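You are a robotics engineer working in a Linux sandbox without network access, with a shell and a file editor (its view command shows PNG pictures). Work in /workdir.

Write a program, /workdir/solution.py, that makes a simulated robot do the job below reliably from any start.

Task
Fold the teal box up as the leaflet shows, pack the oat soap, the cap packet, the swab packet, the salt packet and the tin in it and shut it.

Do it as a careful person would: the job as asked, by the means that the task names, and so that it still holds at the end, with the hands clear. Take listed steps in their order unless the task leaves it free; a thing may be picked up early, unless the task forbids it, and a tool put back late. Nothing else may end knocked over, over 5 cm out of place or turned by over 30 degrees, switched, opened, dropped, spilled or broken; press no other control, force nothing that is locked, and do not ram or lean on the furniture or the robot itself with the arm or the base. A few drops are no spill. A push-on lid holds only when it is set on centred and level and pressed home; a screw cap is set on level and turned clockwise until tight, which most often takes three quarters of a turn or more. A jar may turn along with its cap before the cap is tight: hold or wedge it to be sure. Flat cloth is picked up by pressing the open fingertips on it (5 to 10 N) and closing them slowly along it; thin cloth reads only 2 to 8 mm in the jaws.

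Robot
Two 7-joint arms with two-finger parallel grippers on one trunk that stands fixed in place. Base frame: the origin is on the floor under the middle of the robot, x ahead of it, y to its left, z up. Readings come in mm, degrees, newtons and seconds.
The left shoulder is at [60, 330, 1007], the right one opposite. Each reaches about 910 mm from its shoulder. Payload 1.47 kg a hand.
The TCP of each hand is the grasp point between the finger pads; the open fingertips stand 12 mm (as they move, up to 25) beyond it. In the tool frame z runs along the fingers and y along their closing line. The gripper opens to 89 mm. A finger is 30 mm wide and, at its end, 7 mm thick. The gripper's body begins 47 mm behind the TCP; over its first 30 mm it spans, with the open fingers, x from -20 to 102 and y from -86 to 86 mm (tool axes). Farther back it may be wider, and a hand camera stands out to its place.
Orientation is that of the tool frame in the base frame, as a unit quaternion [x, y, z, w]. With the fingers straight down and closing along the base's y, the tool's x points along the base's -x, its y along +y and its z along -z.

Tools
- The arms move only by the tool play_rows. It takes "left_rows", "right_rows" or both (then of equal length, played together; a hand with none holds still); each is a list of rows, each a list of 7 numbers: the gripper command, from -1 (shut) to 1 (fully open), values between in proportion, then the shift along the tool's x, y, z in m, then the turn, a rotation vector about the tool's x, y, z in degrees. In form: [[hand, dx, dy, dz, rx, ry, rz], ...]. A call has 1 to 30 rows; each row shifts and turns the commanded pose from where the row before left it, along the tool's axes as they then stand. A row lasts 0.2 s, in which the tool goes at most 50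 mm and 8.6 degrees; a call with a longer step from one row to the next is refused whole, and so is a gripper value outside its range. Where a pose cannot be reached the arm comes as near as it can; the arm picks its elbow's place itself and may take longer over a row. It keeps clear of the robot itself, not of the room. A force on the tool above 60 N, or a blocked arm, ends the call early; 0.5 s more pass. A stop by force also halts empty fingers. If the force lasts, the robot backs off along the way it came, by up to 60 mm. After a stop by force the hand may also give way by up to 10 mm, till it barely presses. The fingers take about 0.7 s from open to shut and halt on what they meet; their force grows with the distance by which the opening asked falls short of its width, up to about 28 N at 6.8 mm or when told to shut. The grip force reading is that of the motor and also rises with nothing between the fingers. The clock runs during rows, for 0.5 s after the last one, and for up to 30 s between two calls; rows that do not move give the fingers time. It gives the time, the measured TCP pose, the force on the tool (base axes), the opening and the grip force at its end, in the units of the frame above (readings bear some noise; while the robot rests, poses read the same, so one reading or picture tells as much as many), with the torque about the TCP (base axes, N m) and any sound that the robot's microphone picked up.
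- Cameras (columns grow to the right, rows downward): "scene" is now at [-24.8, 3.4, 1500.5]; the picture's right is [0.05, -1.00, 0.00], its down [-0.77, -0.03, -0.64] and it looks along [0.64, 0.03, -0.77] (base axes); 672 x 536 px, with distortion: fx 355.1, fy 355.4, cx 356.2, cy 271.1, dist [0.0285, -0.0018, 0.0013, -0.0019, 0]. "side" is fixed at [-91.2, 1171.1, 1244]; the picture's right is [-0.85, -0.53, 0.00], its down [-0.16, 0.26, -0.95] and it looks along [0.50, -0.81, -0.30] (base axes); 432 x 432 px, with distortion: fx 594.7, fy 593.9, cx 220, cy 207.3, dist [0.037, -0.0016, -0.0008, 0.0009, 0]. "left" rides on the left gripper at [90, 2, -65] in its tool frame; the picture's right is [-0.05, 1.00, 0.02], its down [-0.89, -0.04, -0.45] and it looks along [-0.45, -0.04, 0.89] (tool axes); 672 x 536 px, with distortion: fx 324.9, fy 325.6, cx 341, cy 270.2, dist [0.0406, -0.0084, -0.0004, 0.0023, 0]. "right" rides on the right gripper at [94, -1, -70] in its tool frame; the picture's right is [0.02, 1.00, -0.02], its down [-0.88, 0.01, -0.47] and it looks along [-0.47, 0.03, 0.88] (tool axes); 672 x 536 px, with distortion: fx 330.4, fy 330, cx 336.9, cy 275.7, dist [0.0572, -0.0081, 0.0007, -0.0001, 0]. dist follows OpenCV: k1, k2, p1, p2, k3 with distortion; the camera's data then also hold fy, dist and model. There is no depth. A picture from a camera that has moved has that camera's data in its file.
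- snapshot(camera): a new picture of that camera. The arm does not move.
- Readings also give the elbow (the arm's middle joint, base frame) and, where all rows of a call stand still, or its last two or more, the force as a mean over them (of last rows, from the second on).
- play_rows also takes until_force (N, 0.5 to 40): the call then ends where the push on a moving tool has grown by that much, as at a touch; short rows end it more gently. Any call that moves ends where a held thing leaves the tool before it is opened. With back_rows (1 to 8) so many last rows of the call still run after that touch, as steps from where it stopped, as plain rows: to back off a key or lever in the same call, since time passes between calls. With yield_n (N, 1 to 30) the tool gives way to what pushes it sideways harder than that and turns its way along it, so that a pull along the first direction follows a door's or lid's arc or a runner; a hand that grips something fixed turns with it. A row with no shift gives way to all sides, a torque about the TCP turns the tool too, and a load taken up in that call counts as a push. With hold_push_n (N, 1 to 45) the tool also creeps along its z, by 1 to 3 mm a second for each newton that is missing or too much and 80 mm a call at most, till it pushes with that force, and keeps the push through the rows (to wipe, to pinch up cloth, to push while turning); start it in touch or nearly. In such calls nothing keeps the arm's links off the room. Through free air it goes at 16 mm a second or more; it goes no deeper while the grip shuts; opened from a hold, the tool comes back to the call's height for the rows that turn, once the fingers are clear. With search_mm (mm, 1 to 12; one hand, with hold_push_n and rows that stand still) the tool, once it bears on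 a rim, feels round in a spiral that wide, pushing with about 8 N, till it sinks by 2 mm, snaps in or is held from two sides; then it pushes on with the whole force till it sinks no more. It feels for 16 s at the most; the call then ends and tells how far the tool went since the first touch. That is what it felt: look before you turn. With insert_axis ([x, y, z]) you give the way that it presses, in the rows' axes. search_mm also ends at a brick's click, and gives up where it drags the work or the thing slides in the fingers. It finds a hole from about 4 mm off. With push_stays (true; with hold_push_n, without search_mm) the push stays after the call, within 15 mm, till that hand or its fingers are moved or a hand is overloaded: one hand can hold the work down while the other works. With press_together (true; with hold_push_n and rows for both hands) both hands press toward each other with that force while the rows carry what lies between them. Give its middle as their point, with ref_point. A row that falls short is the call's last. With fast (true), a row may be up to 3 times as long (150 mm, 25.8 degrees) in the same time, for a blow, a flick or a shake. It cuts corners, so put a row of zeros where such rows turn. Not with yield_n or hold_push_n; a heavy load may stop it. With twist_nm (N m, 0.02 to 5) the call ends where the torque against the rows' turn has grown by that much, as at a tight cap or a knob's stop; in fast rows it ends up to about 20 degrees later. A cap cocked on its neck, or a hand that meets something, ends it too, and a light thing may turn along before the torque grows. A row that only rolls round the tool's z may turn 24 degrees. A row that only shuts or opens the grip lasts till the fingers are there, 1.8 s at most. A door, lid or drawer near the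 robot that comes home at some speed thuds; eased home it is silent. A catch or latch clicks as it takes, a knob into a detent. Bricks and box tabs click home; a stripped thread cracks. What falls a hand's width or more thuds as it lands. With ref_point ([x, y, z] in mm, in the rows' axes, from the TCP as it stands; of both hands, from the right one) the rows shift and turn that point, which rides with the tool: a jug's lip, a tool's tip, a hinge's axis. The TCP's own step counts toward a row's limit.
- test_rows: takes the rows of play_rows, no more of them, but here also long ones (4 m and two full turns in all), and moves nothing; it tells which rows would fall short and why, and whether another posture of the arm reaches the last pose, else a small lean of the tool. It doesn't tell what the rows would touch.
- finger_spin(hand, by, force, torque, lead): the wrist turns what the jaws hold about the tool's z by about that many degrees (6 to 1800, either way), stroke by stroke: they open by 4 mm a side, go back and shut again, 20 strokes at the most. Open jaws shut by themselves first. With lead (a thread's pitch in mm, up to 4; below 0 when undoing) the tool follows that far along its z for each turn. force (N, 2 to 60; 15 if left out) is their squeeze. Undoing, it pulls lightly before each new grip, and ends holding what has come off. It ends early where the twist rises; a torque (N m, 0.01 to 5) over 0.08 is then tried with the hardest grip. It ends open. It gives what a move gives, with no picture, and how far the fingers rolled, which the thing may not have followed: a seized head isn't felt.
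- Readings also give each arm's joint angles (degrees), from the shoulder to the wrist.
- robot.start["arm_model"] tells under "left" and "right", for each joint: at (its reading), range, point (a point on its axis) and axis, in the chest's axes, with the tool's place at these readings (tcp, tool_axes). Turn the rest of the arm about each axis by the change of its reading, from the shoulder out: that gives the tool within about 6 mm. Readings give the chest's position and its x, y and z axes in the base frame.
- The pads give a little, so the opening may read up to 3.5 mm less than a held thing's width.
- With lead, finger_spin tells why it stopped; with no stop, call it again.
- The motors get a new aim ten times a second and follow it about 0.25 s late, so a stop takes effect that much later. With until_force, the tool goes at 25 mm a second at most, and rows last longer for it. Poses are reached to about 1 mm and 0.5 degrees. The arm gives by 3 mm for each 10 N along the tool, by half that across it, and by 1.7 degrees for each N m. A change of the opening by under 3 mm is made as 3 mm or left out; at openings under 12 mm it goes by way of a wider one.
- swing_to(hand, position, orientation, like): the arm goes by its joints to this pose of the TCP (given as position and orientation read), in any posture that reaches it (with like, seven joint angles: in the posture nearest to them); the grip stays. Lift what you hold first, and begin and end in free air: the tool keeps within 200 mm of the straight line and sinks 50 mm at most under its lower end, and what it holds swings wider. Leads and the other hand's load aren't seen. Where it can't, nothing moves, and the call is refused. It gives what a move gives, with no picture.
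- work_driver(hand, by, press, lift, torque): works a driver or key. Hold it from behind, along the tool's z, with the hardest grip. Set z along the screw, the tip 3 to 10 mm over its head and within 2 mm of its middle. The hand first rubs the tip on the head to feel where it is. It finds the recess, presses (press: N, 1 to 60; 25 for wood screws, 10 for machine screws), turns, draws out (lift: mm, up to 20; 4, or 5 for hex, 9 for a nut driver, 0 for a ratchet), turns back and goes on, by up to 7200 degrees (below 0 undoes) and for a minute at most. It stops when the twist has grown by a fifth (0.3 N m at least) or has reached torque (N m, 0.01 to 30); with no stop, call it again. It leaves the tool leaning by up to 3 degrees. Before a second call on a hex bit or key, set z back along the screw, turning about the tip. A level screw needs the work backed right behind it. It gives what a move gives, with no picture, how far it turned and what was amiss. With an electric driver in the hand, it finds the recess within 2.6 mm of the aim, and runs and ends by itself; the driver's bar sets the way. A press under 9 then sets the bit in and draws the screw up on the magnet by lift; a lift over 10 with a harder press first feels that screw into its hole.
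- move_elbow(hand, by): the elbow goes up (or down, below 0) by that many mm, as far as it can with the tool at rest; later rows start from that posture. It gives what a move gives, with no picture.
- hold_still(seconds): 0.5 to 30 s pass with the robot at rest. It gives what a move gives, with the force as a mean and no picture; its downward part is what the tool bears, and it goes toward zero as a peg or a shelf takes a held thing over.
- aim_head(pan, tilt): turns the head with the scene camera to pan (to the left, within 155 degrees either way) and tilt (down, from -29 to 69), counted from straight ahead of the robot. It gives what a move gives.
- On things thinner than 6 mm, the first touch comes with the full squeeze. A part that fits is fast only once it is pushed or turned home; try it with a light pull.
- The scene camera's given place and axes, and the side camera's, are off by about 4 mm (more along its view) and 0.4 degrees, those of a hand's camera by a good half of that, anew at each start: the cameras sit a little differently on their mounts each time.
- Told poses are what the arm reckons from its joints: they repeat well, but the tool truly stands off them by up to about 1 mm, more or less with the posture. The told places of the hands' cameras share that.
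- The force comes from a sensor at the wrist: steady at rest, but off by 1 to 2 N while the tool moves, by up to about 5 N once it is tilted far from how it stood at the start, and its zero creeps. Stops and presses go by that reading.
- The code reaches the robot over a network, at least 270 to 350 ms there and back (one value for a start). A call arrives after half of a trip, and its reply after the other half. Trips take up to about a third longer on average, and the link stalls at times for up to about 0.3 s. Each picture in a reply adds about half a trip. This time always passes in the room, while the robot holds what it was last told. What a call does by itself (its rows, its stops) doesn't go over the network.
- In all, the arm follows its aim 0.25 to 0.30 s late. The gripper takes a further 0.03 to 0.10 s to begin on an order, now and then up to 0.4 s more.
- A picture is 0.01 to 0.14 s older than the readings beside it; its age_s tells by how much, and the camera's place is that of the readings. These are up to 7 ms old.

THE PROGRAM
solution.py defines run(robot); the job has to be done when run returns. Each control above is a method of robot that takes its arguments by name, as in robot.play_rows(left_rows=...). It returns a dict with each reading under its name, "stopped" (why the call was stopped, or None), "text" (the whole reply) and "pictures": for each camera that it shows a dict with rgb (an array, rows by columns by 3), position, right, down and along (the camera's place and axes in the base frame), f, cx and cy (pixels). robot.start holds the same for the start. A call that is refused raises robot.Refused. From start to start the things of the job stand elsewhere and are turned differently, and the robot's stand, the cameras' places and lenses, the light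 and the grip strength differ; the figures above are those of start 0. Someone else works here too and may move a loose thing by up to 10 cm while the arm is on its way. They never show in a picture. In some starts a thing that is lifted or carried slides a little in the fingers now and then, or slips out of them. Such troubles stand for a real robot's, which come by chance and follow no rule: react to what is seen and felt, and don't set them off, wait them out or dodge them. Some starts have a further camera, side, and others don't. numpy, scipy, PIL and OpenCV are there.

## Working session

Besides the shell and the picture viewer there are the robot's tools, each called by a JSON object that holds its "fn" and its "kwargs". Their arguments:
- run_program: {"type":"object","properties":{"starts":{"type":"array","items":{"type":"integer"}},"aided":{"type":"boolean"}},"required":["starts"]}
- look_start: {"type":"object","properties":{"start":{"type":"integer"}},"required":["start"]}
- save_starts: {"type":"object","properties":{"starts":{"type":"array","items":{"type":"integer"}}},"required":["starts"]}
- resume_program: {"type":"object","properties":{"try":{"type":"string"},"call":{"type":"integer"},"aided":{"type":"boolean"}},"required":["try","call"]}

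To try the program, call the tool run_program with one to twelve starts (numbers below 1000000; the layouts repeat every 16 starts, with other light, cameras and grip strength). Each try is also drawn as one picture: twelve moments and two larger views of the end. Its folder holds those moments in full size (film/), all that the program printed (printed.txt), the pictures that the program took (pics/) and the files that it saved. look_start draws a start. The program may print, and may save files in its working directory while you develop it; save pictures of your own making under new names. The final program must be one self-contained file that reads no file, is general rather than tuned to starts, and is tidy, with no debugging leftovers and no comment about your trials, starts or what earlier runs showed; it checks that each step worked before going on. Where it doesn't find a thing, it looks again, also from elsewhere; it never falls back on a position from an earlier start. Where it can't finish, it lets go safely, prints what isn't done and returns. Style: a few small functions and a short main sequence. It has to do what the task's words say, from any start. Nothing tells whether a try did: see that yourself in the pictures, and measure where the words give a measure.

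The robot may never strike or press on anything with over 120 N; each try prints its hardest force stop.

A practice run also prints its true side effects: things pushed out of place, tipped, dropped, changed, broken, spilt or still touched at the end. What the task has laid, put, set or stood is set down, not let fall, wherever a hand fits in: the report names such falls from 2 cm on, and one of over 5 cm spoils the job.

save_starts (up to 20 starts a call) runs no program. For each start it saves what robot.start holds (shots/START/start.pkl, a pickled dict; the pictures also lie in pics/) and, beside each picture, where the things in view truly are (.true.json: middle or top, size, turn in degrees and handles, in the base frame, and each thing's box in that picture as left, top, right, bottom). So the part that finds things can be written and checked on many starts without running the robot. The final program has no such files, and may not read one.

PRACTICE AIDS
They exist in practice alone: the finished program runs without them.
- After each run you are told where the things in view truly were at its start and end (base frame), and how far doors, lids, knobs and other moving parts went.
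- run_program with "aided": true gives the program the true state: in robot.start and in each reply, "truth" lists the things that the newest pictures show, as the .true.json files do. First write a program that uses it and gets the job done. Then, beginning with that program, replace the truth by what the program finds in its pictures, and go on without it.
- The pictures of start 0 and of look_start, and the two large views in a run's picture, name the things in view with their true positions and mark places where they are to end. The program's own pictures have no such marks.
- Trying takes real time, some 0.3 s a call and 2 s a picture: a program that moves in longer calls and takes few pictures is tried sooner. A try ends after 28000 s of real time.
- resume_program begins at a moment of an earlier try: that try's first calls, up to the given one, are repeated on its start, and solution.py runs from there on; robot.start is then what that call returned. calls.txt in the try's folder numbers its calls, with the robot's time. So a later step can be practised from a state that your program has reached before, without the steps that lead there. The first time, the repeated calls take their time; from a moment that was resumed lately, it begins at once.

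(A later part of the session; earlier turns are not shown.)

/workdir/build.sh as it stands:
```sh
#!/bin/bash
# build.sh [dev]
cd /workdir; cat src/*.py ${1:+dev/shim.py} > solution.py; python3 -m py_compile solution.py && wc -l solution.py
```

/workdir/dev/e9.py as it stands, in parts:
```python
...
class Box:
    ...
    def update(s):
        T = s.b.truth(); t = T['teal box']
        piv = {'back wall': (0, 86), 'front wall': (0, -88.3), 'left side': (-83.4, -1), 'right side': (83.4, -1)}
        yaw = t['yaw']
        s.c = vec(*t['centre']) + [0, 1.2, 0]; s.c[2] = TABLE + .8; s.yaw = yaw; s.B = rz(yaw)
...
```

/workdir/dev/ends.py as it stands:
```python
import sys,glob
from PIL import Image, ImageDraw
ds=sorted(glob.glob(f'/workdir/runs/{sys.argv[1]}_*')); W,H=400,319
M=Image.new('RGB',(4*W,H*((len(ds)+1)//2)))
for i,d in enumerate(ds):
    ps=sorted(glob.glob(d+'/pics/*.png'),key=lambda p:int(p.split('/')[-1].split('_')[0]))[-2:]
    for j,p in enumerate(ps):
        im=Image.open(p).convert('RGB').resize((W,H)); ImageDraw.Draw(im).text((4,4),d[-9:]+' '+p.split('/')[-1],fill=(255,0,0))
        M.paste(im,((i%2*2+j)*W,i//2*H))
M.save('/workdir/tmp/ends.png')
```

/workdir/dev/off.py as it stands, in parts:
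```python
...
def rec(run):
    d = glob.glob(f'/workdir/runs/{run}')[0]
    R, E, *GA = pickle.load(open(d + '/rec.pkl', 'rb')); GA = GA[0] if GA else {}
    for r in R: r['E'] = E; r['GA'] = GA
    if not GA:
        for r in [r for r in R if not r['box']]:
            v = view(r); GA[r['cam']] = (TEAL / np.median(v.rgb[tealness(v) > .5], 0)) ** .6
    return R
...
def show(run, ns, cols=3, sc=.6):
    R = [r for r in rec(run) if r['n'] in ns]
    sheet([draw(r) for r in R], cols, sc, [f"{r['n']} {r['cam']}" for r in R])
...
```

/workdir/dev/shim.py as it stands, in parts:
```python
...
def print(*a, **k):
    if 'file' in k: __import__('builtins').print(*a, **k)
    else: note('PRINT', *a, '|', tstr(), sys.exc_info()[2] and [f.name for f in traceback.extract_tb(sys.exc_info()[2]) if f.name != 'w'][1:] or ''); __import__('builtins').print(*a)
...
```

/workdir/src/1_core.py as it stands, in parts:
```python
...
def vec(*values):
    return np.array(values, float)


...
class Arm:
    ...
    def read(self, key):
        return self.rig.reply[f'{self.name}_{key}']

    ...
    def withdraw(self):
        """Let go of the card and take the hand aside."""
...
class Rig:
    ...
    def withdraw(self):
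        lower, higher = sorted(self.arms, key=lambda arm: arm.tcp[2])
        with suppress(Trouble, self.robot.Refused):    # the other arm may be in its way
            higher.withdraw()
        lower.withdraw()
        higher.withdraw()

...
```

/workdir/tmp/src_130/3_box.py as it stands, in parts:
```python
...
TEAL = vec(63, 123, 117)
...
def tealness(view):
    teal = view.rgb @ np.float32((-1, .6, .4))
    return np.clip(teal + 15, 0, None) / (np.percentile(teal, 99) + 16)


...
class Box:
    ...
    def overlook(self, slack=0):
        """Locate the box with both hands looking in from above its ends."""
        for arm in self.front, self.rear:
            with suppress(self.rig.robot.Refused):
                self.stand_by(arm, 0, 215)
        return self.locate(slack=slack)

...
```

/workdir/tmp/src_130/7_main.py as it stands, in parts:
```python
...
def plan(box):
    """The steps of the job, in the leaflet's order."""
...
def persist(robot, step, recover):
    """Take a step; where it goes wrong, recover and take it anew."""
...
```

{"fn": "run_program", "kwargs": {"starts": [5054,5055,5056,5057,5058,5059,5060,5061]}}

```text
start 5054: the program ran to its end; ended at 1574 s after 773 calls; force stops 0; side effects: none; picture: runs/134_start5054/film.png
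truly, at the start (base frame, mm): teal box middle [544.0, -126.0, 739.0], turned 3.0 degrees; oat soap middle [416.0, -421.0, 748.0], turned 135.0 degrees; teal box inside top [544.0, -125.0, 740.0], turned 3.0 degrees; cap packet middle [542.0, -418.0, 747.0], turned 0.0 degrees; swab packet middle [804.0, 201.0, 748.0], turned -177.0 degrees; salt packet middle [411.0, 268.0, 748.0], turned 91.0 degrees; tin middle [647.0, -289.0, 749.0], turned -101.0 degrees; teal box left front ear middle [439.0, -245.0, 739.0], turned to -0.0 degrees (shut 90.0, open 0.0); teal box left lid wing middle [432.0, 97.0, 739.0], turned to 0.0 degrees (shut 90.0, open 0.0); teal box left back ear middle [429.0, -18.0, 739.0], turned to 0.0 degrees (shut 90.0, open 0.0); teal box inner wall middle [552.0, -299.0, 739.0], turned to 0.0 degrees (shut 90.0, open 0.0); teal box wall top middle [551.0, -270.0, 739.0], turned to 0.0 degrees (shut 90.0, open 0.0); teal box front wall middle [549.0, -240.0, 739.0], turned to -0.0 degrees (shut 90.0, open 0.0); teal box lid middle [534.0, 98.0, 739.0], turned to 0.0 degrees (shut 90.0, open 0.0); teal box back wall middle [539.0, -12.0, 739.0], turned to -0.0 degrees (shut 90.0, open 0.0); teal box left side middle [434.0, -131.0, 739.0], turned to -0.0 degrees (shut 90.0, open 0.0)
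truly, at the end (base frame, mm): teal box middle [408.0, -123.0, 739.0], turned -6.0 degrees; oat soap middle [357.0, -141.0, 750.0], turned -96.0 degrees; teal box inside top [409.0, -121.0, 740.0], turned -6.0 degrees; cap packet middle [379.0, -72.0, 749.0], turned -6.0 degrees; swab packet middle [446.0, -154.0, 750.0], turned 84.0 degrees; salt packet middle [405.0, -148.0, 750.0], turned 84.0 degrees; tin middle [450.0, -79.0, 750.0], turned 160.0 degrees
truly, parts that move: teal box left front ear turns from 90 (shut) to 0 (open) degrees: -0 at the start, -33.2 to 160.8 on the way, 89.6 at the end; teal box left lid wing turns from 90 (shut) to 0 (open) degrees: 0 at the start, 0 to 160.4 on the way, 93.9 at the end; teal box left back ear turns from 90 (shut) to 0 (open) degrees: 0 at the start, -33.1 to 165.2 on the way, 91 at the end; teal box inner wall turns from 90 (shut) to 0 (open) degrees: 0 at the start, 0 to 105.2 on the way, 92.1 at the end; teal box wall top turns from 90 (shut) to 0 (open) degrees: 0 at the start, -0.3 to 99 on the way, 87.1 at the end; teal box front wall turns from 90 (shut) to 0 (open) degrees: -0 at the start, -0 to 90.8 on the way, 89.5 at the end; teal box lid turns from 90 (shut) to 0 (open) degrees: 0 at the start, -1.5 to 93.7 on the way, 93.7 at the end; teal box back wall turns from 90 (shut) to 0 (open) degrees: -0 at the start, -0.1 to 90.6 on the way, 88 at the end
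A step went wrong: stopped in row 28 (right hand): the held thing left the tool; the commanded pose is now the measured one.
The box is folded, packed and shut.

start 5055: the program ran to its end; ended at 1572 s after 731 calls; force stops 0; side effects: none; picture: runs/134_start5055/film.png
truly, at the start (base frame, mm): teal box middle [593.0, -50.0, 739.0], turned 29.0 degrees; oat soap middle [484.0, 389.0, 747.0], turned 43.0 degrees; teal box inside top [592.0, -49.0, 740.0], turned 29.0 degrees; cap packet middle [708.0, -395.0, 747.0], turned -154.0 degrees; swab packet middle [813.0, 369.0, 747.0], turned 36.0 degrees; salt packet middle [781.0, -259.0, 747.0], turned -27.0 degrees; tin middle [514.0, -382.0, 748.0], turned 158.0 degrees; teal box lid middle [484.0, 147.0, 739.0], turned to 0.0 degrees (shut 90.0, open 0.0); teal box right lid wing middle [571.0, 199.0, 739.0], turned to 0.0 degrees (shut 90.0, open 0.0); teal box lid flap middle [433.0, 240.0, 739.0], turned to 0.0 degrees (shut 90.0, open 0.0); teal box back wall middle [538.0, 50.0, 739.0], turned to -0.0 degrees (shut 90.0, open 0.0); teal box right back ear middle [635.0, 103.0, 739.0], turned to 0.0 degrees (shut 90.0, open 0.0); teal box left lid wing middle [394.0, 101.0, 739.0], turned to 0.0 degrees (shut 90.0, open 0.0); teal box left back ear middle [441.0, -4.0, 739.0], turned to 0.0 degrees (shut 90.0, open 0.0); teal box right side middle [690.0, 4.0, 739.0], turned to -0.0 degrees (shut 90.0, open 0.0); teal box left front ear middle [551.0, -203.0, 739.0], turned to -0.0 degrees (shut 90.0, open 0.0)
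truly, at the end (base frame, mm): teal box middle [467.0, -121.0, 739.0], turned -5.0 degrees; oat soap middle [416.0, -142.0, 749.0], turned -97.0 degrees; teal box inside top [467.0, -120.0, 740.0], turned -5.0 degrees; cap packet middle [436.0, -71.0, 749.0], turned 84.0 degrees; swab packet middle [505.0, -151.0, 749.0], turned -95.0 degrees; salt packet middle [465.0, -149.0, 749.0], turned -95.0 degrees; tin middle [504.0, -80.0, 750.0], turned 134.0 degrees
truly, parts that move: teal box lid turns from 90 (shut) to 0 (open) degrees: 0 at the start, -1.4 to 92.7 on the way, 92.7 at the end; teal box right lid wing turns from 90 (shut) to 0 (open) degrees: 0 at the start, 0 to 161.5 on the way, 94.7 at the end; teal box lid flap turns from 90 (shut) to 0 (open) degrees: 0 at the start, 0 to 103.8 on the way, 87.2 at the end; teal box back wall turns from 90 (shut) to 0 (open) degrees: -0 at the start, -0.2 to 90.6 on the way, 87.9 at the end; teal box right back ear turns from 90 (shut) to 0 (open) degrees: 0 at the start, -36.1 to 161.2 on the way, 90.7 at the end; teal box left lid wing turns from 90 (shut) to 0 (open) degrees: 0 at the start, 0 to 164 on the way, 95.6 at the end; teal box left back ear turns from 90 (shut) to 0 (open) degrees: 0 at the start, -34 to 167.1 on the way, 90.9 at the end; teal box right side turns from 90 (shut) to 0 (open) degrees: -0 at the start, -0 to 152.1 on the way, 89.8 at the end
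A step went wrong: the swab packet has moved.
The box is folded, packed and shut.

start 5056: the program ran to its end; ended at 1504 s after 714 calls; force stops 0; side effects: none; picture: runs/134_start5056/film.png
truly, at the start (base frame, mm): teal box middle [584.0, 24.0, 744.0], turned 27.0 degrees; oat soap middle [700.0, 462.0, 752.0], turned 68.0 degrees; teal box inside top [583.0, 25.0, 745.0], turned 27.0 degrees; cap packet middle [617.0, -381.0, 752.0], turned -132.0 degrees; swab packet middle [457.0, 432.0, 752.0], turned 65.0 degrees; salt packet middle [766.0, -243.0, 753.0], turned 56.0 degrees; tin middle [596.0, -233.0, 752.0], turned 86.0 degrees; teal box left lid wing middle [389.0, 181.0, 744.0], turned to 0.0 degrees (shut 90.0, open 0.0); teal box left front ear middle [538.0, -127.0, 744.0], turned to -0.0 degrees (shut 90.0, open 0.0); teal box lid middle [481.0, 224.0, 744.0], turned to 0.0 degrees (shut 90.0, open 0.0); teal box lid flap middle [432.0, 319.0, 744.0], turned to 0.0 degrees (shut 90.0, open 0.0); teal box left back ear middle [434.0, 75.0, 744.0], turned to 0.0 degrees (shut 90.0, open 0.0); teal box back wall middle [531.0, 126.0, 744.0], turned to -0.0 degrees (shut 90.0, open 0.0); teal box right lid wing middle [569.0, 274.0, 744.0], turned to 0.0 degrees (shut 90.0, open 0.0); teal box left side middle [485.0, -26.0, 744.0], turned to -0.0 degrees (shut 90.0, open 0.0); teal box inner wall middle [662.0, -129.0, 744.0], turned to -0.0 degrees (shut 90.0, open 0.0)
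truly, at the end (base frame, mm): teal box middle [449.0, -120.0, 744.0], turned -1.0 degrees; oat soap middle [401.0, -144.0, 754.0], turned 89.0 degrees; teal box inside top [449.0, -119.0, 745.0], turned -1.0 degrees; cap packet middle [414.0, -76.0, 754.0], turned -180.0 degrees; swab packet middle [490.0, -147.0, 754.0], turned -90.0 degrees; salt packet middle [448.0, -148.0, 755.0], turned 89.0 degrees; tin middle [484.0, -76.0, 754.0], turned 70.0 degrees
truly, parts that move: teal box left lid wing turns from 90 (shut) to 0 (open) degrees: 0 at the start, 0 to 160.9 on the way, 94.2 at the end; teal box left front ear turns from 90 (shut) to 0 (open) degrees: -0 at the start, -36.8 to 161.8 on the way, 89.6 at the end; teal box lid turns from 90 (shut) to 0 (open) degrees: 0 at the start, -1.3 to 90.4 on the way, 90.4 at the end; teal box lid flap turns from 90 (shut) to 0 (open) degrees: 0 at the start, 0 to 103.1 on the way, 89.9 at the end; teal box left back ear turns from 90 (shut) to 0 (open) degrees: 0 at the start, -36.7 to 156.4 on the way, 90.1 at the end; teal box back wall turns from 90 (shut) to 0 (open) degrees: -0 at the start, -0.5 to 90.5 on the way, 90 at the end; teal box right lid wing turns from 90 (shut) to 0 (open) degrees: 0 at the start, 0 to 160.8 on the way, 94.1 at the end; teal box left side turns from 90 (shut) to 0 (open) degrees: -0 at the start, -0 to 152.2 on the way, 89.4 at the end
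The box is folded, packed and shut.

start 5057: the program ran to its end; ended at 1441 s after 709 calls; force stops 0; side effects: none; picture: runs/134_start5057/film.png
truly, at the start (base frame, mm): teal box middle [609.0, -215.0, 746.0], turned -15.0 degrees; oat soap middle [825.0, 206.0, 755.0], turned 73.0 degrees; teal box inside top [609.0, -213.0, 747.0], turned -15.0 degrees; cap packet middle [539.0, -588.0, 754.0], turned -31.0 degrees; swab packet middle [454.0, -450.0, 754.0], turned 98.0 degrees; salt packet middle [597.0, 237.0, 755.0], turned -133.0 degrees; tin middle [754.0, -457.0, 755.0], turned -32.0 degrees; teal box left lid wing middle [569.0, 32.0, 746.0], turned to 0.0 degrees (shut 90.0, open 0.0); teal box left back ear middle [531.0, -77.0, 746.0], turned to 0.0 degrees (shut 90.0, open 0.0); teal box lid middle [666.0, 3.0, 746.0], turned to 0.0 degrees (shut 90.0, open 0.0); teal box left front ear middle [473.0, -297.0, 746.0], turned to -0.0 degrees (shut 90.0, open 0.0); teal box back wall middle [638.0, -104.0, 746.0], turned to -0.0 degrees (shut 90.0, open 0.0); teal box left side middle [502.0, -186.0, 746.0], turned to -0.0 degrees (shut 90.0, open 0.0); teal box lid flap middle [694.0, 105.0, 746.0], turned to 0.0 degrees (shut 90.0, open 0.0); teal box inner wall middle [565.0, -382.0, 746.0], turned to -0.0 degrees (shut 90.0, open 0.0); teal box wall top middle [572.0, -353.0, 746.0], turned to -0.0 degrees (shut 90.0, open 0.0)
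truly, at the end (base frame, mm): teal box middle [513.0, -118.0, 746.0], turned -5.0 degrees; oat soap middle [461.0, -137.0, 757.0], turned 84.0 degrees; teal box inside top [513.0, -117.0, 747.0], turned -5.0 degrees; cap packet middle [483.0, -68.0, 756.0], turned -96.0 degrees; swab packet middle [551.0, -147.0, 756.0], turned 84.0 degrees; salt packet middle [509.0, -144.0, 757.0], turned -96.0 degrees; tin middle [552.0, -75.0, 757.0], turned -116.0 degrees
truly, parts that move: teal box left lid wing turns from 90 (shut) to 0 (open) degrees: 0 at the start, 0 to 161.6 on the way, 94.6 at the end; teal box left back ear turns from 90 (shut) to 0 (open) degrees: 0 at the start, -30.8 to 158.9 on the way, 89.6 at the end; teal box lid turns from 90 (shut) to 0 (open) degrees: 0 at the start, -1.6 to 91.6 on the way, 91.6 at the end; teal box left front ear turns from 90 (shut) to 0 (open) degrees: -0 at the start, -30.9 to 161.8 on the way, 89.6 at the end; teal box back wall turns from 90 (shut) to 0 (open) degrees: -0 at the start, -0.1 to 90.5 on the way, 89.3 at the end; teal box left side turns from 90 (shut) to 0 (open) degrees: -0 at the start, -0 to 150.9 on the way, 89.3 at the end; teal box lid flap turns from 90 (shut) to 0 (open) degrees: 0 at the start, 0 to 103.5 on the way, 88.5 at the end; teal box inner wall turns from 90 (shut) to 0 (open) degrees: -0 at the start, -0 to 106.4 on the way, 91 at the end
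A step went wrong: stopped in row 3 (left hand): the held thing left the tool; the commanded pose is now the measured one.
The box is folded, packed and shut.

start 5058: the program ran to its end; ended at 1622 s after 790 calls; force stops 0; side effects: none; picture: runs/134_start5058/film.png
truly, at the start (base frame, mm): teal box middle [537.0, -25.0, 740.0], turned 31.0 degrees; oat soap middle [438.0, 391.0, 748.0], turned 14.0 degrees; teal box inside top [536.0, -24.0, 741.0], turned 31.0 degrees; cap packet middle [702.0, -275.0, 748.0], turned 3.0 degrees; swab packet middle [844.0, -213.0, 748.0], turned 38.0 degrees; salt packet middle [504.0, -289.0, 748.0], turned 47.0 degrees; tin middle [569.0, 358.0, 748.0], turned -33.0 degrees; teal box lid middle [422.0, 169.0, 740.0], turned to -0.0 degrees (shut 90.0, open 0.0); teal box left front ear middle [500.0, -179.0, 740.0], turned to -0.0 degrees (shut 90.0, open 0.0); teal box lid flap middle [368.0, 260.0, 740.0], turned to 0.0 degrees (shut 90.0, open 0.0); teal box right lid wing middle [508.0, 223.0, 740.0], turned to 0.0 degrees (shut 90.0, open 0.0); teal box left side middle [441.0, -81.0, 740.0], turned to 0.0 degrees (shut 90.0, open 0.0); teal box left lid wing middle [333.0, 120.0, 740.0], turned to 0.0 degrees (shut 90.0, open 0.0); teal box back wall middle [479.0, 73.0, 740.0], turned to -0.0 degrees (shut 90.0, open 0.0); teal box right back ear middle [574.0, 129.0, 740.0], turned to 0.0 degrees (shut 90.0, open 0.0); teal box left back ear middle [384.0, 17.0, 740.0], turned to 0.0 degrees (shut 90.0, open 0.0)
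truly, at the end (base frame, mm): teal box middle [498.0, -124.0, 740.0], turned 3.0 degrees; oat soap middle [449.0, -151.0, 750.0], turned -87.0 degrees; teal box inside top [498.0, -123.0, 741.0], turned 3.0 degrees; cap packet middle [461.0, -79.0, 750.0], turned -87.0 degrees; swab packet middle [541.0, -149.0, 750.0], turned -87.0 degrees; salt packet middle [498.0, -151.0, 750.0], turned 93.0 degrees; tin middle [531.0, -77.0, 750.0], turned -144.0 degrees
truly, parts that move: teal box lid turns from 90 (shut) to 0 (open) degrees: -0 at the start, -1.4 to 93.4 on the way, 93.4 at the end; teal box left front ear turns from 90 (shut) to 0 (open) degrees: -0 at the start, -47.8 to 153.6 on the way, 89.6 at the end; teal box lid flap turns from 90 (shut) to 0 (open) degrees: 0 at the start, 0 to 105.3 on the way, 86.6 at the end; teal box right lid wing turns from 90 (shut) to 0 (open) degrees: 0 at the start, 0 to 161.7 on the way, 94.5 at the end; teal box left side turns from 90 (shut) to 0 (open) degrees: 0 at the start, 0 to 154.6 on the way, 89.9 at the end; teal box left lid wing turns from 90 (shut) to 0 (open) degrees: 0 at the start, 0 to 163.9 on the way, 95.7 at the end; teal box back wall turns from 90 (shut) to 0 (open) degrees: -0 at the start, -0.2 to 90.6 on the way, 88.7 at the end; teal box right back ear turns from 90 (shut) to 0 (open) degrees: 0 at the start, -36.5 to 156 on the way, 89.5 at the end
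A step went wrong: stopped in row 9 (right hand): the held thing left the tool; the commanded pose is now the measured one.
The box is folded, packed and shut.

start 5059: the program ran to its end; ended at 1556 s after 725 calls; force stops 0; side effects: none; picture: runs/134_start5059/film.png
truly, at the start (base frame, mm): teal box middle [446.0, -73.0, 750.0], turned -21.0 degrees; oat soap middle [381.0, -348.0, 759.0], turned 174.0 degrees; teal box inside top [447.0, -72.0, 751.0], turned -21.0 degrees; cap packet middle [494.0, 341.0, 758.0], turned -98.0 degrees; swab packet middle [567.0, -319.0, 759.0], turned 68.0 degrees; salt packet middle [652.0, 328.0, 759.0], turned -27.0 degrees; tin middle [627.0, -388.0, 758.0], turned -40.0 degrees; teal box right front ear middle [509.0, -219.0, 750.0], turned to -0.0 degrees (shut 90.0, open 0.0); teal box inner wall middle [385.0, -234.0, 750.0], turned to -0.0 degrees (shut 90.0, open 0.0); teal box wall top middle [395.0, -207.0, 750.0], turned to -0.0 degrees (shut 90.0, open 0.0); teal box front wall middle [406.0, -180.0, 750.0], turned to -0.0 degrees (shut 90.0, open 0.0); teal box left lid wing middle [433.0, 176.0, 750.0], turned to 0.0 degrees (shut 90.0, open 0.0); teal box left back ear middle [384.0, 72.0, 750.0], turned to 0.0 degrees (shut 90.0, open 0.0); teal box lid middle [527.0, 137.0, 750.0], turned to 0.0 degrees (shut 90.0, open 0.0); teal box back wall middle [487.0, 33.0, 750.0], turned to -0.0 degrees (shut 90.0, open 0.0); teal box right side middle [550.0, -113.0, 750.0], turned to -0.0 degrees (shut 90.0, open 0.0)
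truly, at the end (base frame, mm): teal box middle [395.0, -125.0, 750.0], turned 2.0 degrees; oat soap middle [346.0, -150.0, 761.0], turned -89.0 degrees; teal box inside top [395.0, -123.0, 751.0], turned 2.0 degrees; cap packet middle [359.0, -77.0, 760.0], turned 92.0 degrees; swab packet middle [437.0, -150.0, 761.0], turned 91.0 degrees; salt packet middle [394.0, -150.0, 761.0], turned -89.0 degrees; tin middle [429.0, -78.0, 760.0], turned -59.0 degrees; teal box wall top middle [397.0, -210.0, 804.0], turned to 88.3 degrees (shut 90.0, open 0.0)
truly, parts that move: teal box right front ear turns from 90 (shut) to 0 (open) degrees: -0 at the start, -35.1 to 158.6 on the way, 89.6 at the end; teal box inner wall turns from 90 (shut) to 0 (open) degrees: -0 at the start, -0 to 105.2 on the way, 90.9 at the end; teal box wall top turns from 90 (shut) to 0 (open) degrees: -0 at the start, -0.1 to 99.2 on the way, 88.3 at the end; teal box front wall turns from 90 (shut) to 0 (open) degrees: -0 at the start, -0 to 90.8 on the way, 89.5 at the end; teal box left lid wing turns from 90 (shut) to 0 (open) degrees: 0 at the start, 0 to 164.1 on the way, 95.8 at the end; teal box left back ear turns from 90 (shut) to 0 (open) degrees: 0 at the start, -41.7 to 155.9 on the way, 89.5 at the end; teal box lid turns from 90 (shut) to 0 (open) degrees: 0 at the start, -1.4 to 94.2 on the way, 94.2 at the end; teal box back wall turns from 90 (shut) to 0 (open) degrees: -0 at the start, -0.3 to 90.5 on the way, 87.9 at the end
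The box is folded, packed and shut.

start 5060: the program ran to its end; ended at 1489 s after 712 calls; force stops 0; side effects: none; picture: runs/134_start5060/film.png
truly, at the start (base frame, mm): teal box middle [592.0, -180.0, 738.0], turned 9.0 degrees; oat soap middle [724.0, 234.0, 747.0], turned -143.0 degrees; teal box inside top [591.0, -179.0, 739.0], turned 9.0 degrees; cap packet middle [424.0, -362.0, 746.0], turned 85.0 degrees; swab packet middle [567.0, 217.0, 746.0], turned 88.0 degrees; salt packet middle [560.0, -439.0, 747.0], turned 28.0 degrees; tin middle [611.0, -552.0, 747.0], turned -173.0 degrees; teal box left front ear middle [500.0, -310.0, 738.0], turned to -0.0 degrees (shut 90.0, open 0.0); teal box left side middle [482.0, -197.0, 738.0], turned to -0.0 degrees (shut 90.0, open 0.0); teal box front wall middle [609.0, -293.0, 738.0], turned to -0.0 degrees (shut 90.0, open 0.0); teal box wall top middle [613.0, -322.0, 738.0], turned to -0.0 degrees (shut 90.0, open 0.0); teal box inner wall middle [618.0, -351.0, 738.0], turned to -0.0 degrees (shut 90.0, open 0.0); teal box left lid wing middle [456.0, 30.0, 738.0], turned to 0.0 degrees (shut 90.0, open 0.0); teal box left back ear middle [465.0, -85.0, 738.0], turned to 0.0 degrees (shut 90.0, open 0.0); teal box lid middle [557.0, 42.0, 738.0], turned to 0.0 degrees (shut 90.0, open 0.0); teal box lid flap middle [541.0, 147.0, 738.0], turned to 0.0 degrees (shut 90.0, open 0.0)
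truly, at the end (base frame, mm): teal box middle [510.0, -119.0, 738.0], turned -5.0 degrees; oat soap middle [459.0, -137.0, 749.0], turned -95.0 degrees; teal box inside top [510.0, -118.0, 739.0], turned -5.0 degrees; cap packet middle [480.0, -69.0, 748.0], turned 85.0 degrees; swab packet middle [548.0, -147.0, 748.0], turned -96.0 degrees; salt packet middle [508.0, -144.0, 749.0], turned 85.0 degrees; tin middle [550.0, -74.0, 749.0], turned 109.0 degrees
truly, parts that move: teal box left front ear turns from 90 (shut) to 0 (open) degrees: -0 at the start, -35.6 to 157.9 on the way, 89.6 at the end; teal box left side turns from 90 (shut) to 0 (open) degrees: -0 at the start, -0 to 151.9 on the way, 89.4 at the end; teal box front wall turns from 90 (shut) to 0 (open) degrees: -0 at the start, -0 to 90.7 on the way, 89.5 at the end; teal box wall top turns from 90 (shut) to 0 (open) degrees: -0 at the start, -0.1 to 95.8 on the way, 88.1 at the end; teal box inner wall turns from 90 (shut) to 0 (open) degrees: -0 at the start, -0 to 102.1 on the way, 91.2 at the end; teal box left lid wing turns from 90 (shut) to 0 (open) degrees: 0 at the start, 0 to 164.4 on the way, 95.6 at the end; teal box left back ear turns from 90 (shut) to 0 (open) degrees: 0 at the start, -35.5 to 160.1 on the way, 91.2 at the end; teal box lid turns from 90 (shut) to 0 (open) degrees: 0 at the start, -1.5 to 92.3 on the way, 92.3 at the end
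The box is folded, packed and shut.

start 5061: the program ran to its end; ended at 1511 s after 729 calls; force stops 0; side effects: none; picture: runs/134_start5061/film.png
truly, at the start (base frame, mm): teal box middle [491.0, 7.0, 750.0], turned -21.0 degrees; oat soap middle [637.0, -168.0, 759.0], turned 4.0 degrees; teal box inside top [491.0, 8.0, 751.0], turned -21.0 degrees; cap packet middle [588.0, -345.0, 758.0], turned 9.0 degrees; swab packet middle [476.0, -343.0, 759.0], turned 18.0 degrees; salt packet middle [478.0, 422.0, 759.0], turned 35.0 degrees; tin middle [700.0, 376.0, 758.0], turned 157.0 degrees; teal box left back ear middle [429.0, 153.0, 750.0], turned to 0.0 degrees (shut 90.0, open 0.0); teal box back wall middle [532.0, 113.0, 750.0], turned to -0.0 degrees (shut 90.0, open 0.0); teal box inner wall middle [428.0, -154.0, 750.0], turned to -0.0 degrees (shut 90.0, open 0.0); teal box wall top middle [439.0, -127.0, 750.0], turned to -0.0 degrees (shut 90.0, open 0.0); teal box left side middle [388.0, 47.0, 750.0], turned to -0.0 degrees (shut 90.0, open 0.0); teal box front wall middle [449.0, -100.0, 750.0], turned to -0.0 degrees (shut 90.0, open 0.0); teal box left lid wing middle [479.0, 257.0, 750.0], turned to 0.0 degrees (shut 90.0, open 0.0); teal box lid middle [572.0, 216.0, 750.0], turned to 0.0 degrees (shut 90.0, open 0.0); teal box right front ear middle [552.0, -139.0, 750.0], turned to -0.0 degrees (shut 90.0, open 0.0)
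truly, at the end (base frame, mm): teal box middle [409.0, -124.0, 750.0], turned -8.0 degrees; oat soap middle [357.0, -142.0, 761.0], turned 82.0 degrees; teal box inside top [409.0, -123.0, 751.0], turned -8.0 degrees; cap packet middle [381.0, -73.0, 760.0], turned -8.0 degrees; swab packet middle [446.0, -157.0, 761.0], turned 83.0 degrees; salt packet middle [402.0, -149.0, 761.0], turned -98.0 degrees; tin middle [451.0, -82.0, 760.0], turned 50.0 degrees; teal box wall top middle [398.0, -208.0, 804.0], turned to 87.7 degrees (shut 90.0, open 0.0)
truly, parts that move: teal box left back ear turns from 90 (shut) to 0 (open) degrees: 0 at the start, -38.7 to 157.3 on the way, 90 at the end; teal box back wall turns from 90 (shut) to 0 (open) degrees: -0 at the start, -0.4 to 90.6 on the way, 87.9 at the end; teal box inner wall turns from 90 (shut) to 0 (open) degrees: -0 at the start, -0 to 104 on the way, 91.5 at the end; teal box wall top turns from 90 (shut) to 0 (open) degrees: -0 at the start, -0.1 to 100.7 on the way, 87.7 at the end; teal box left side turns from 90 (shut) to 0 (open) degrees: -0 at the start, -0 to 152.6 on the way, 89.7 at the end; teal box front wall turns from 90 (shut) to 0 (open) degrees: -0 at the start, -0 to 90.8 on the way, 89.5 at the end; teal box left lid wing turns from 90 (shut) to 0 (open) degrees: 0 at the start, 0 to 161.6 on the way, 94.6 at the end; teal box lid turns from 90 (shut) to 0 (open) degrees: 0 at the start, -1.4 to 93.7 on the way, 93.7 at the end
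The box is folded, packed and shut.
```

```bash
cd /workdir; python3 dev/ends.py 134; cat > tmp/c.py <<'E'
box.site.places.update({'cap packet': vec(506,-528,738.2), 'salt packet': vec(416,356,738.2), 'tin': vec(380,-575,738.2)})
box.angles['back wall'] = 29
for view in box.overlook(np.inf): view.gains[:] = (TEAL / np.median(view.rgb[tealness(view) > .5], 0)) ** .6
P = plan(box); N = [f.__name__ + ' ' + n for f, n in P]
for step, name in P[N.index('pack oat soap'):]: persist(robot, partial(step, box, name), partial(resume, box, name))
rig.withdraw()
E
python3 tmp/mk54.py tmp/c.py
```

```text
1529 solution.py
```

View /workdir/tmp/ends.png

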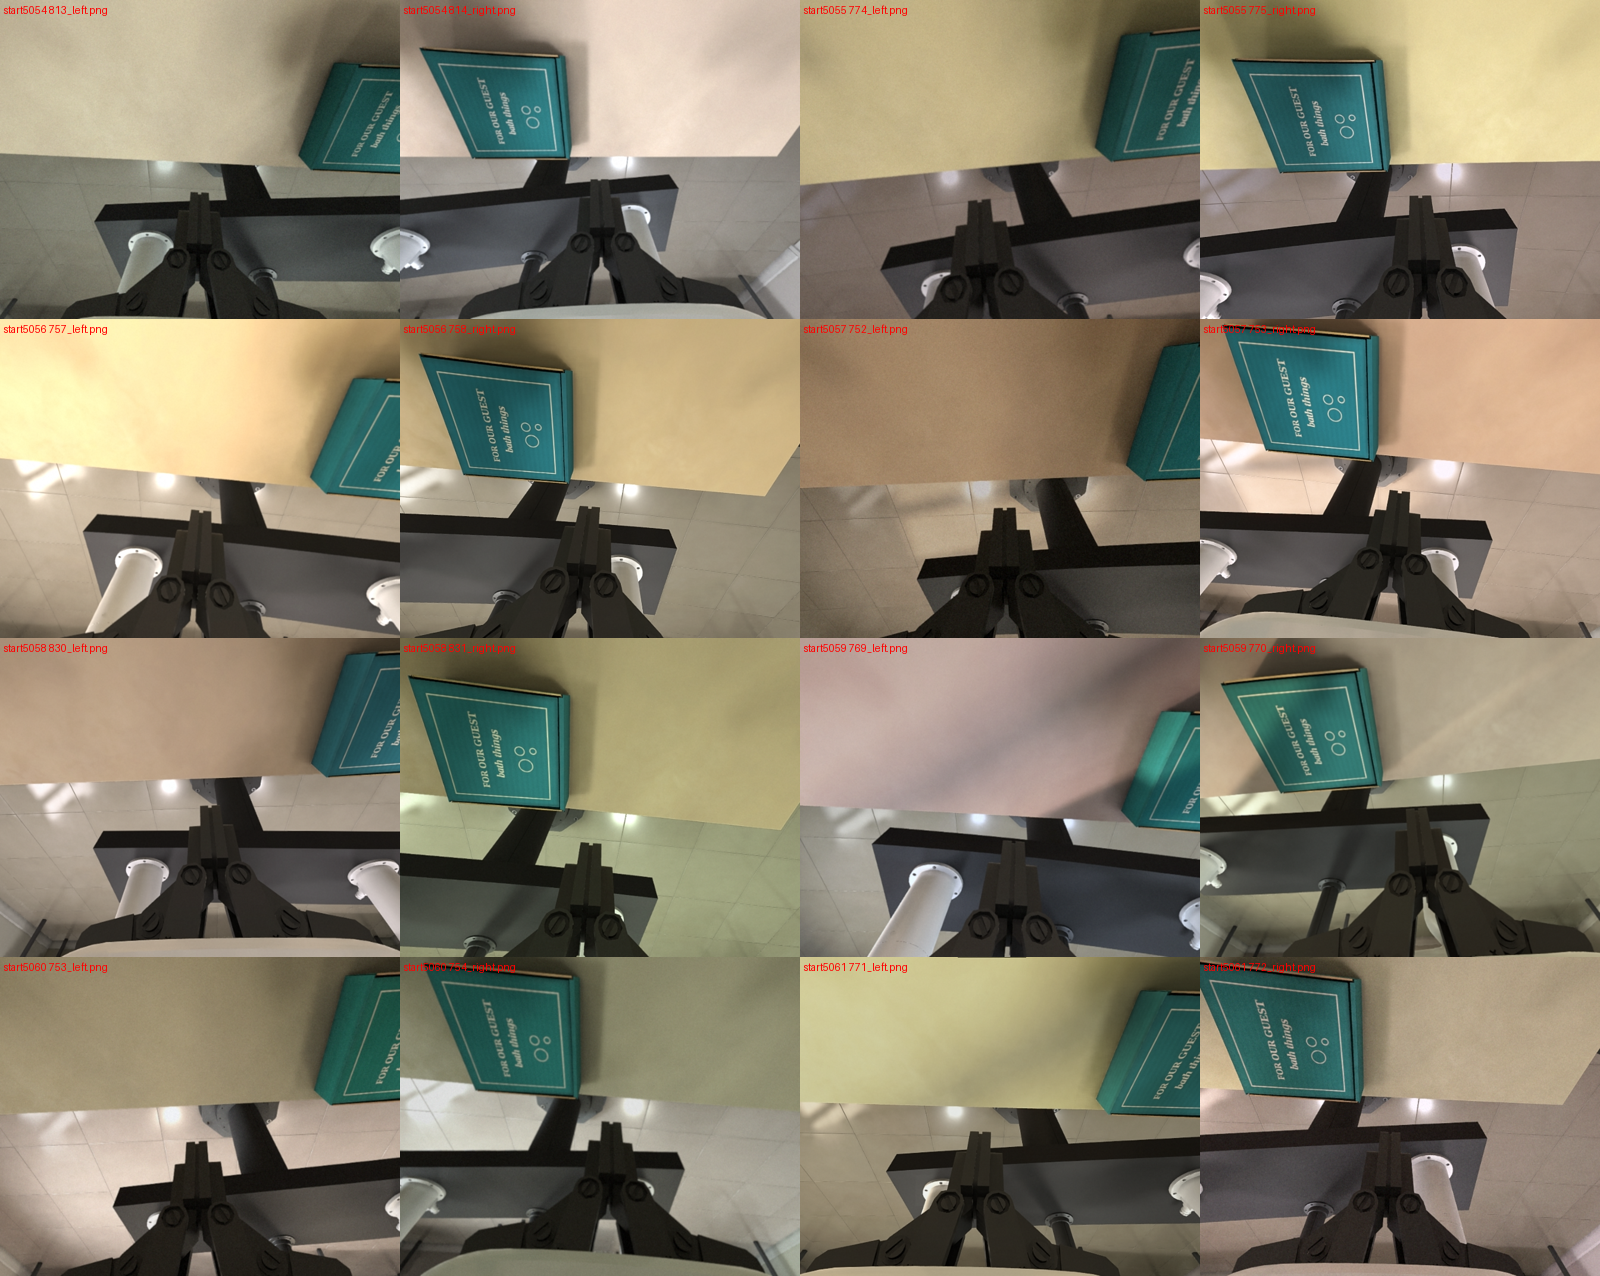

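{"fn": "resume_program", "kwargs": {"try": "131_start5054", "call": 572}}

```text
start 5054: the program ran to its end; ended at 2390 s after 668 calls; force stops 0; side effects: none; picture: runs/135_start5054/film.png
truly, at the start (base frame, mm): teal box middle [544.0, -126.0, 739.0], turned 3.0 degrees; oat soap middle [416.0, -421.0, 748.0], turned 135.0 degrees; teal box inside top [544.0, -125.0, 740.0], turned 3.0 degrees; cap packet middle [542.0, -418.0, 747.0], turned 0.0 degrees; swab packet middle [804.0, 201.0, 748.0], turned -177.0 degrees; salt packet middle [411.0, 268.0, 748.0], turned 91.0 degrees; tin middle [647.0, -289.0, 749.0], turned -101.0 degrees; teal box left front ear middle [439.0, -245.0, 739.0], turned to -0.0 degrees (shut 90.0, open 0.0); teal box left lid wing middle [432.0, 97.0, 739.0], turned to 0.0 degrees (shut 90.0, open 0.0); teal box left back ear middle [429.0, -18.0, 739.0], turned to 0.0 degrees (shut 90.0, open 0.0); teal box inner wall middle [552.0, -299.0, 739.0], turned to 0.0 degrees (shut 90.0, open 0.0); teal box wall top middle [551.0, -270.0, 739.0], turned to 0.0 degrees (shut 90.0, open 0.0); teal box front wall middle [549.0, -240.0, 739.0], turned to -0.0 degrees (shut 90.0, open 0.0); teal box lid middle [534.0, 98.0, 739.0], turned to 0.0 degrees (shut 90.0, open 0.0); teal box back wall middle [539.0, -12.0, 739.0], turned to -0.0 degrees (shut 90.0, open 0.0); teal box left side middle [434.0, -131.0, 739.0], turned to -0.0 degrees (shut 90.0, open 0.0)
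truly, at the end (base frame, mm): teal box middle [405.0, -118.0, 739.0], turned -5.0 degrees; oat soap middle [353.0, -138.0, 750.0], turned -95.0 degrees; teal box inside top [405.0, -117.0, 740.0], turned -5.0 degrees; cap packet middle [374.0, -69.0, 749.0], turned -5.0 degrees; swab packet middle [444.0, -147.0, 750.0], turned 86.0 degrees; salt packet middle [404.0, -144.0, 750.0], turned 85.0 degrees; tin middle [442.0, -75.0, 750.0], turned -101.0 degrees
truly, parts that move: teal box left front ear turns from 90 (shut) to 0 (open) degrees: -0 at the start, -0 to 90.8 on the way, 89.6 at the end; teal box left lid wing turns from 90 (shut) to 0 (open) degrees: 0 at the start, 0 to 93.5 on the way, 93.4 at the end; teal box left back ear turns from 90 (shut) to 0 (open) degrees: 0 at the start, 0 to 90.1 on the way, 89.6 at the end; teal box inner wall turns from 90 (shut) to 0 (open) degrees: 0 at the start, 0 to 91.5 on the way, 91 at the end; teal box wall top turns from 90 (shut) to 0 (open) degrees: 0 at the start, 0 to 88.3 on the way, 88.2 at the end; teal box front wall turns from 90 (shut) to 0 (open) degrees: -0 at the start, -0 to 90.4 on the way, 89.5 at the end; teal box lid turns from 90 (shut) to 0 (open) degrees: 0 at the start, -1.8 to 92 on the way, 92 at the end; teal box back wall turns from 90 (shut) to 0 (open) degrees: -0 at the start, -0 to 90.5 on the way, 89.2 at the end
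A step went wrong: the box is not as expected.
```

```bash
cd /workdir && cp tmp/solution_134.py solution.py && md5sum solution.py && grep -v locate runs/135_start5054/log.txt | cut -c1-140; grep -c "nudge/visit" runs/135_start5054/detail.txt
```

```text
c3ab4258b67995ea005e61eaa89f5572  solution.py
[581 t1182] ===== pack oat soap
[587 t1193] found oat soap 1.0  [-53.  -25.2  -0.8] 89
[621 t1256] found oat soap 1.0  [-54.  -24.6  -0.8] 89
[655 t1317] found oat soap 1.0  [-53.9 -24.8  -0.8] 89
[689 t1378] found oat soap 1.0  [-54.1 -25.   -0.8] 88
[723 t1439] found oat soap 1.0  [-53.8 -25.3  -0.8] 88
[757 t1499] found oat soap 1.0  [-54.3 -25.1  -0.8] 88
[788 t1546] measure back wall 27.0 | 
[804 t1567] found oat soap 1.0  [-51.6 -26.5  -0.8] 89
[838 t1629] found oat soap 1.0  [-53.1 -25.5  -0.8] 89
[872 t1691] found oat soap 1.0  [-53.2 -25.5  -0.8] 89
[907 t1754] found oat soap 1.0  [-53.1 -27.7  -0.8] 89
[941 t1816] found oat soap 1.0  [-53.6 -26.4  -0.8] 88
[976 t1877] found oat soap 1.0  [-52.5 -25.5  -0.8] 88
[979 t1877] ===== pack cap packet
[983 t1884] found cap packet 0.84  [ 136.6 -399.8   -0.8] -85
[983 t1884] slot [-35.  46.   0.] -90
[987 t1896] grip cap packet est 50.1 asked 45.9 gap 49.8 N 8.7 {}
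[998 t1919] found cap packet 0.99  [-37.6  46.8  -0.8] 2
[1001 t1919] ===== pack swab packet
[1007 t1934] found swab packet 0.99  [376.8 347.7  -0.8] 7
[1007 t1934] grasp awry 33 15 room 30 [ 0.   0.  18.1] 55
[1007 t1934] slot [ 41. -28.   0.] -90
[1011 t1945] grip swab packet est 32.9 asked 28.6 gap 32.3 N 8.9 {}
[1022 t1964] found swab packet 0.97  [143.7 481.3  -0.8] 7
[1022 t1964] slot [ 41. -28.   0.] -90
[1026 t1975] grip swab packet est 34.1 asked 28.6 gap 32.3 N 7.7 {}
[1040 t2006] found swab packet 1.0  [ 43.5 -26.6  -0.8] 91
[1043 t2006] ===== pack salt packet
[1049 t2022] found salt packet 0.89  [-28.7 474.8  -0.8] -85
[1049 t2022] slot [ -1. -27.   0.] 0
[1053 t2034] grip salt packet est 56.1 asked 52.3 gap 58.1 N 13.9 {}
[1067 t2066] found salt packet 1.0  [  3.4 -27.3  -0.8] 89
[1070 t2066] ===== pack tin
[1074 t2076] found tin 0.88  [  11.4 -457.9   -0.8] -14
[1074 t2076] slot [35. 46.  0.] -90
[1078 t2087] grip tin est 45.1 asked 42.1 gap 45.6 N 18.3 {}
[1089 t2111] found tin 0.95  [34.5 46.2 -0.8] -53
[1092 t2111] ===== check_on oat soap
[1096 t2120] found oat soap 1.0  [-52.1 -26.2  -0.8] 89
[1130 t2183] found oat soap 1.0  [-52.6 -25.9  -0.8] 88
[1165 t2247] found oat soap 1.0  [-51.8 -25.9  -0.8] 88
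[1168 t2247] ===== check_on cap packet
[1172 t2256] found cap packet 0.99  [-35.1  45.3  -0.8] 1
[1175 t2256] ===== check_on swab packet
[1179 t2265] found swab packet 1.0  [ 42.1 -26.4  -0.8] 91
[1182 t2265] ===== check_on salt packet
[1186 t2273] found salt packet 1.0  [  2.7 -27.5  -0.8] 89
[1189 t2273] ===== check_on tin
[1193 t2282] found tin 0.95  [34.3 46.  -0.8] 1
[1196 t2282] ===== look_over box
[1203 t2295] ===== shut lid
[1233 t2377] measure lid 91.5 | 
[1240 t2389] END 
12
```

```bash
cd /workdir && grep -E "locate|PRINT" runs/135_start5054/log.txt | sed -n '1,24p' | cut -c1-170; cat > tmp/v.py <<'E'
exec(open('/workdir/dev/off.py').read())
R=rec('135_start5054'); print([(r['n'],r['cam']) for r in R if 755<r['n']<790])
show('135_start5054',[r['n'] for r in R if 757<r['n']<776],3,.75)
E
python3 tmp/v.py
```

```text
[581 t1182] locate 0.0 1052 [0.2 1.3] -0.2 err [ 403.  -117.3  739. ] -5.0
[590 t1193] locate 0.0 694 [ 1.8 -1.2] -0.0 err [ 404.7 -118.7  739. ] -5.0
[602 t1216] locate 0.01 617 [0.1 0.8] 0.3 err [ 404.9 -117.9  739. ] -4.8
[624 t1256] locate 0.0 671 [ 0.1 -0.8] -0.2 err [ 404.9 -118.6  739. ] -5.0
[636 t1277] locate 0.05 627 [-0.2  1.1] 0.4 err [ 404.7 -117.5  739. ] -4.6
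[658 t1317] locate 0.0 655 [ 0.3 -1. ] -0.3 err [ 404.9 -118.6  739. ] -4.9
[670 t1338] locate 0.14 598 [-0.2  1.6] 0.6 err [ 404.9 -117.   739. ] -4.3
[692 t1378] locate 0.0 644 [ 0.2 -1. ] -0.6 err [ 405. -118.  739.] -4.9
[704 t1399] locate 0.16 609 [-0.5  1.3] 0.6 err [ 404.6 -116.7  739. ] -4.3
[726 t1439] locate 0.0 640 [ 0.6 -1.4] -0.6 err [ 405.  -118.2  739. ] -4.9
[738 t1461] locate 0.17 609 [-0.1  1.3] 0.6 err [ 405.  -116.9  739. ] -4.2
[760 t1499] locate 0.0 620 [ 0.  -0.8] -0.5 err [ 405.  -117.6  739. ] -4.7
[772 t1521] locate 0.28 579 [-0.5  1.6] 0.7 err [ 404.7 -116.   739. ] -4.0
[772 t1521] PRINT A step went wrong: the box is not as expected. |  ['pack', 'nudge', 'hold_ridge', 'locate']
[788 t1546] locate 0.15 930 [3.9 1.6] -0.1 err [ 404.  -116.7  739. ] -4.8
[791 t1546] locate 0.0 985 [-0.1  0.7] -0.0 err [ 404. -116.  739.] -4.8
[798 t1556] locate 0.0 1007 [-0.4  0. ] -0.1 err [ 403.6 -116.   739. ] -4.9
[807 t1567] locate 0.0 665 [ 1.7 -2.2] -0.1 err [ 405.1 -118.3  739. ] -5.0
[819 t1590] locate 0.06 659 [-0.3  1.5] 0.4 err [ 404.9 -116.8  739. ] -4.6
[841 t1629] locate 0.0 690 [ 0.4 -1.5] -0.4 err [ 405.2 -118.3  739. ] -5.0
[853 t1651] locate 0.05 658 [-0.3  1.5] 0.4 err [ 405.1 -116.8  739. ] -4.6
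[875 t1691] locate 0.0 659 [ 0.2 -1.3] -0.4 err [ 405.2 -118.1  739. ] -4.9
[887 t1713] locate 0.12 641 [-0.2  2.2] 0.1 err [ 405.2 -115.9  739. ] -4.8
[910 t1754] locate 0.0 689 [ 0.1 -2.6] -0.1 err [ 405.  -118.5  739. ] -4.9
[(757, 'right'), (758, 'scene'), (759, 'left'), (760, 'right'), (770, 'scene'), (771, 'left'), (772, 'right'), (781, 'scene'), (786, 'scene'), (787, 'left'), (788, 'right'), (789, 'scene')]
```

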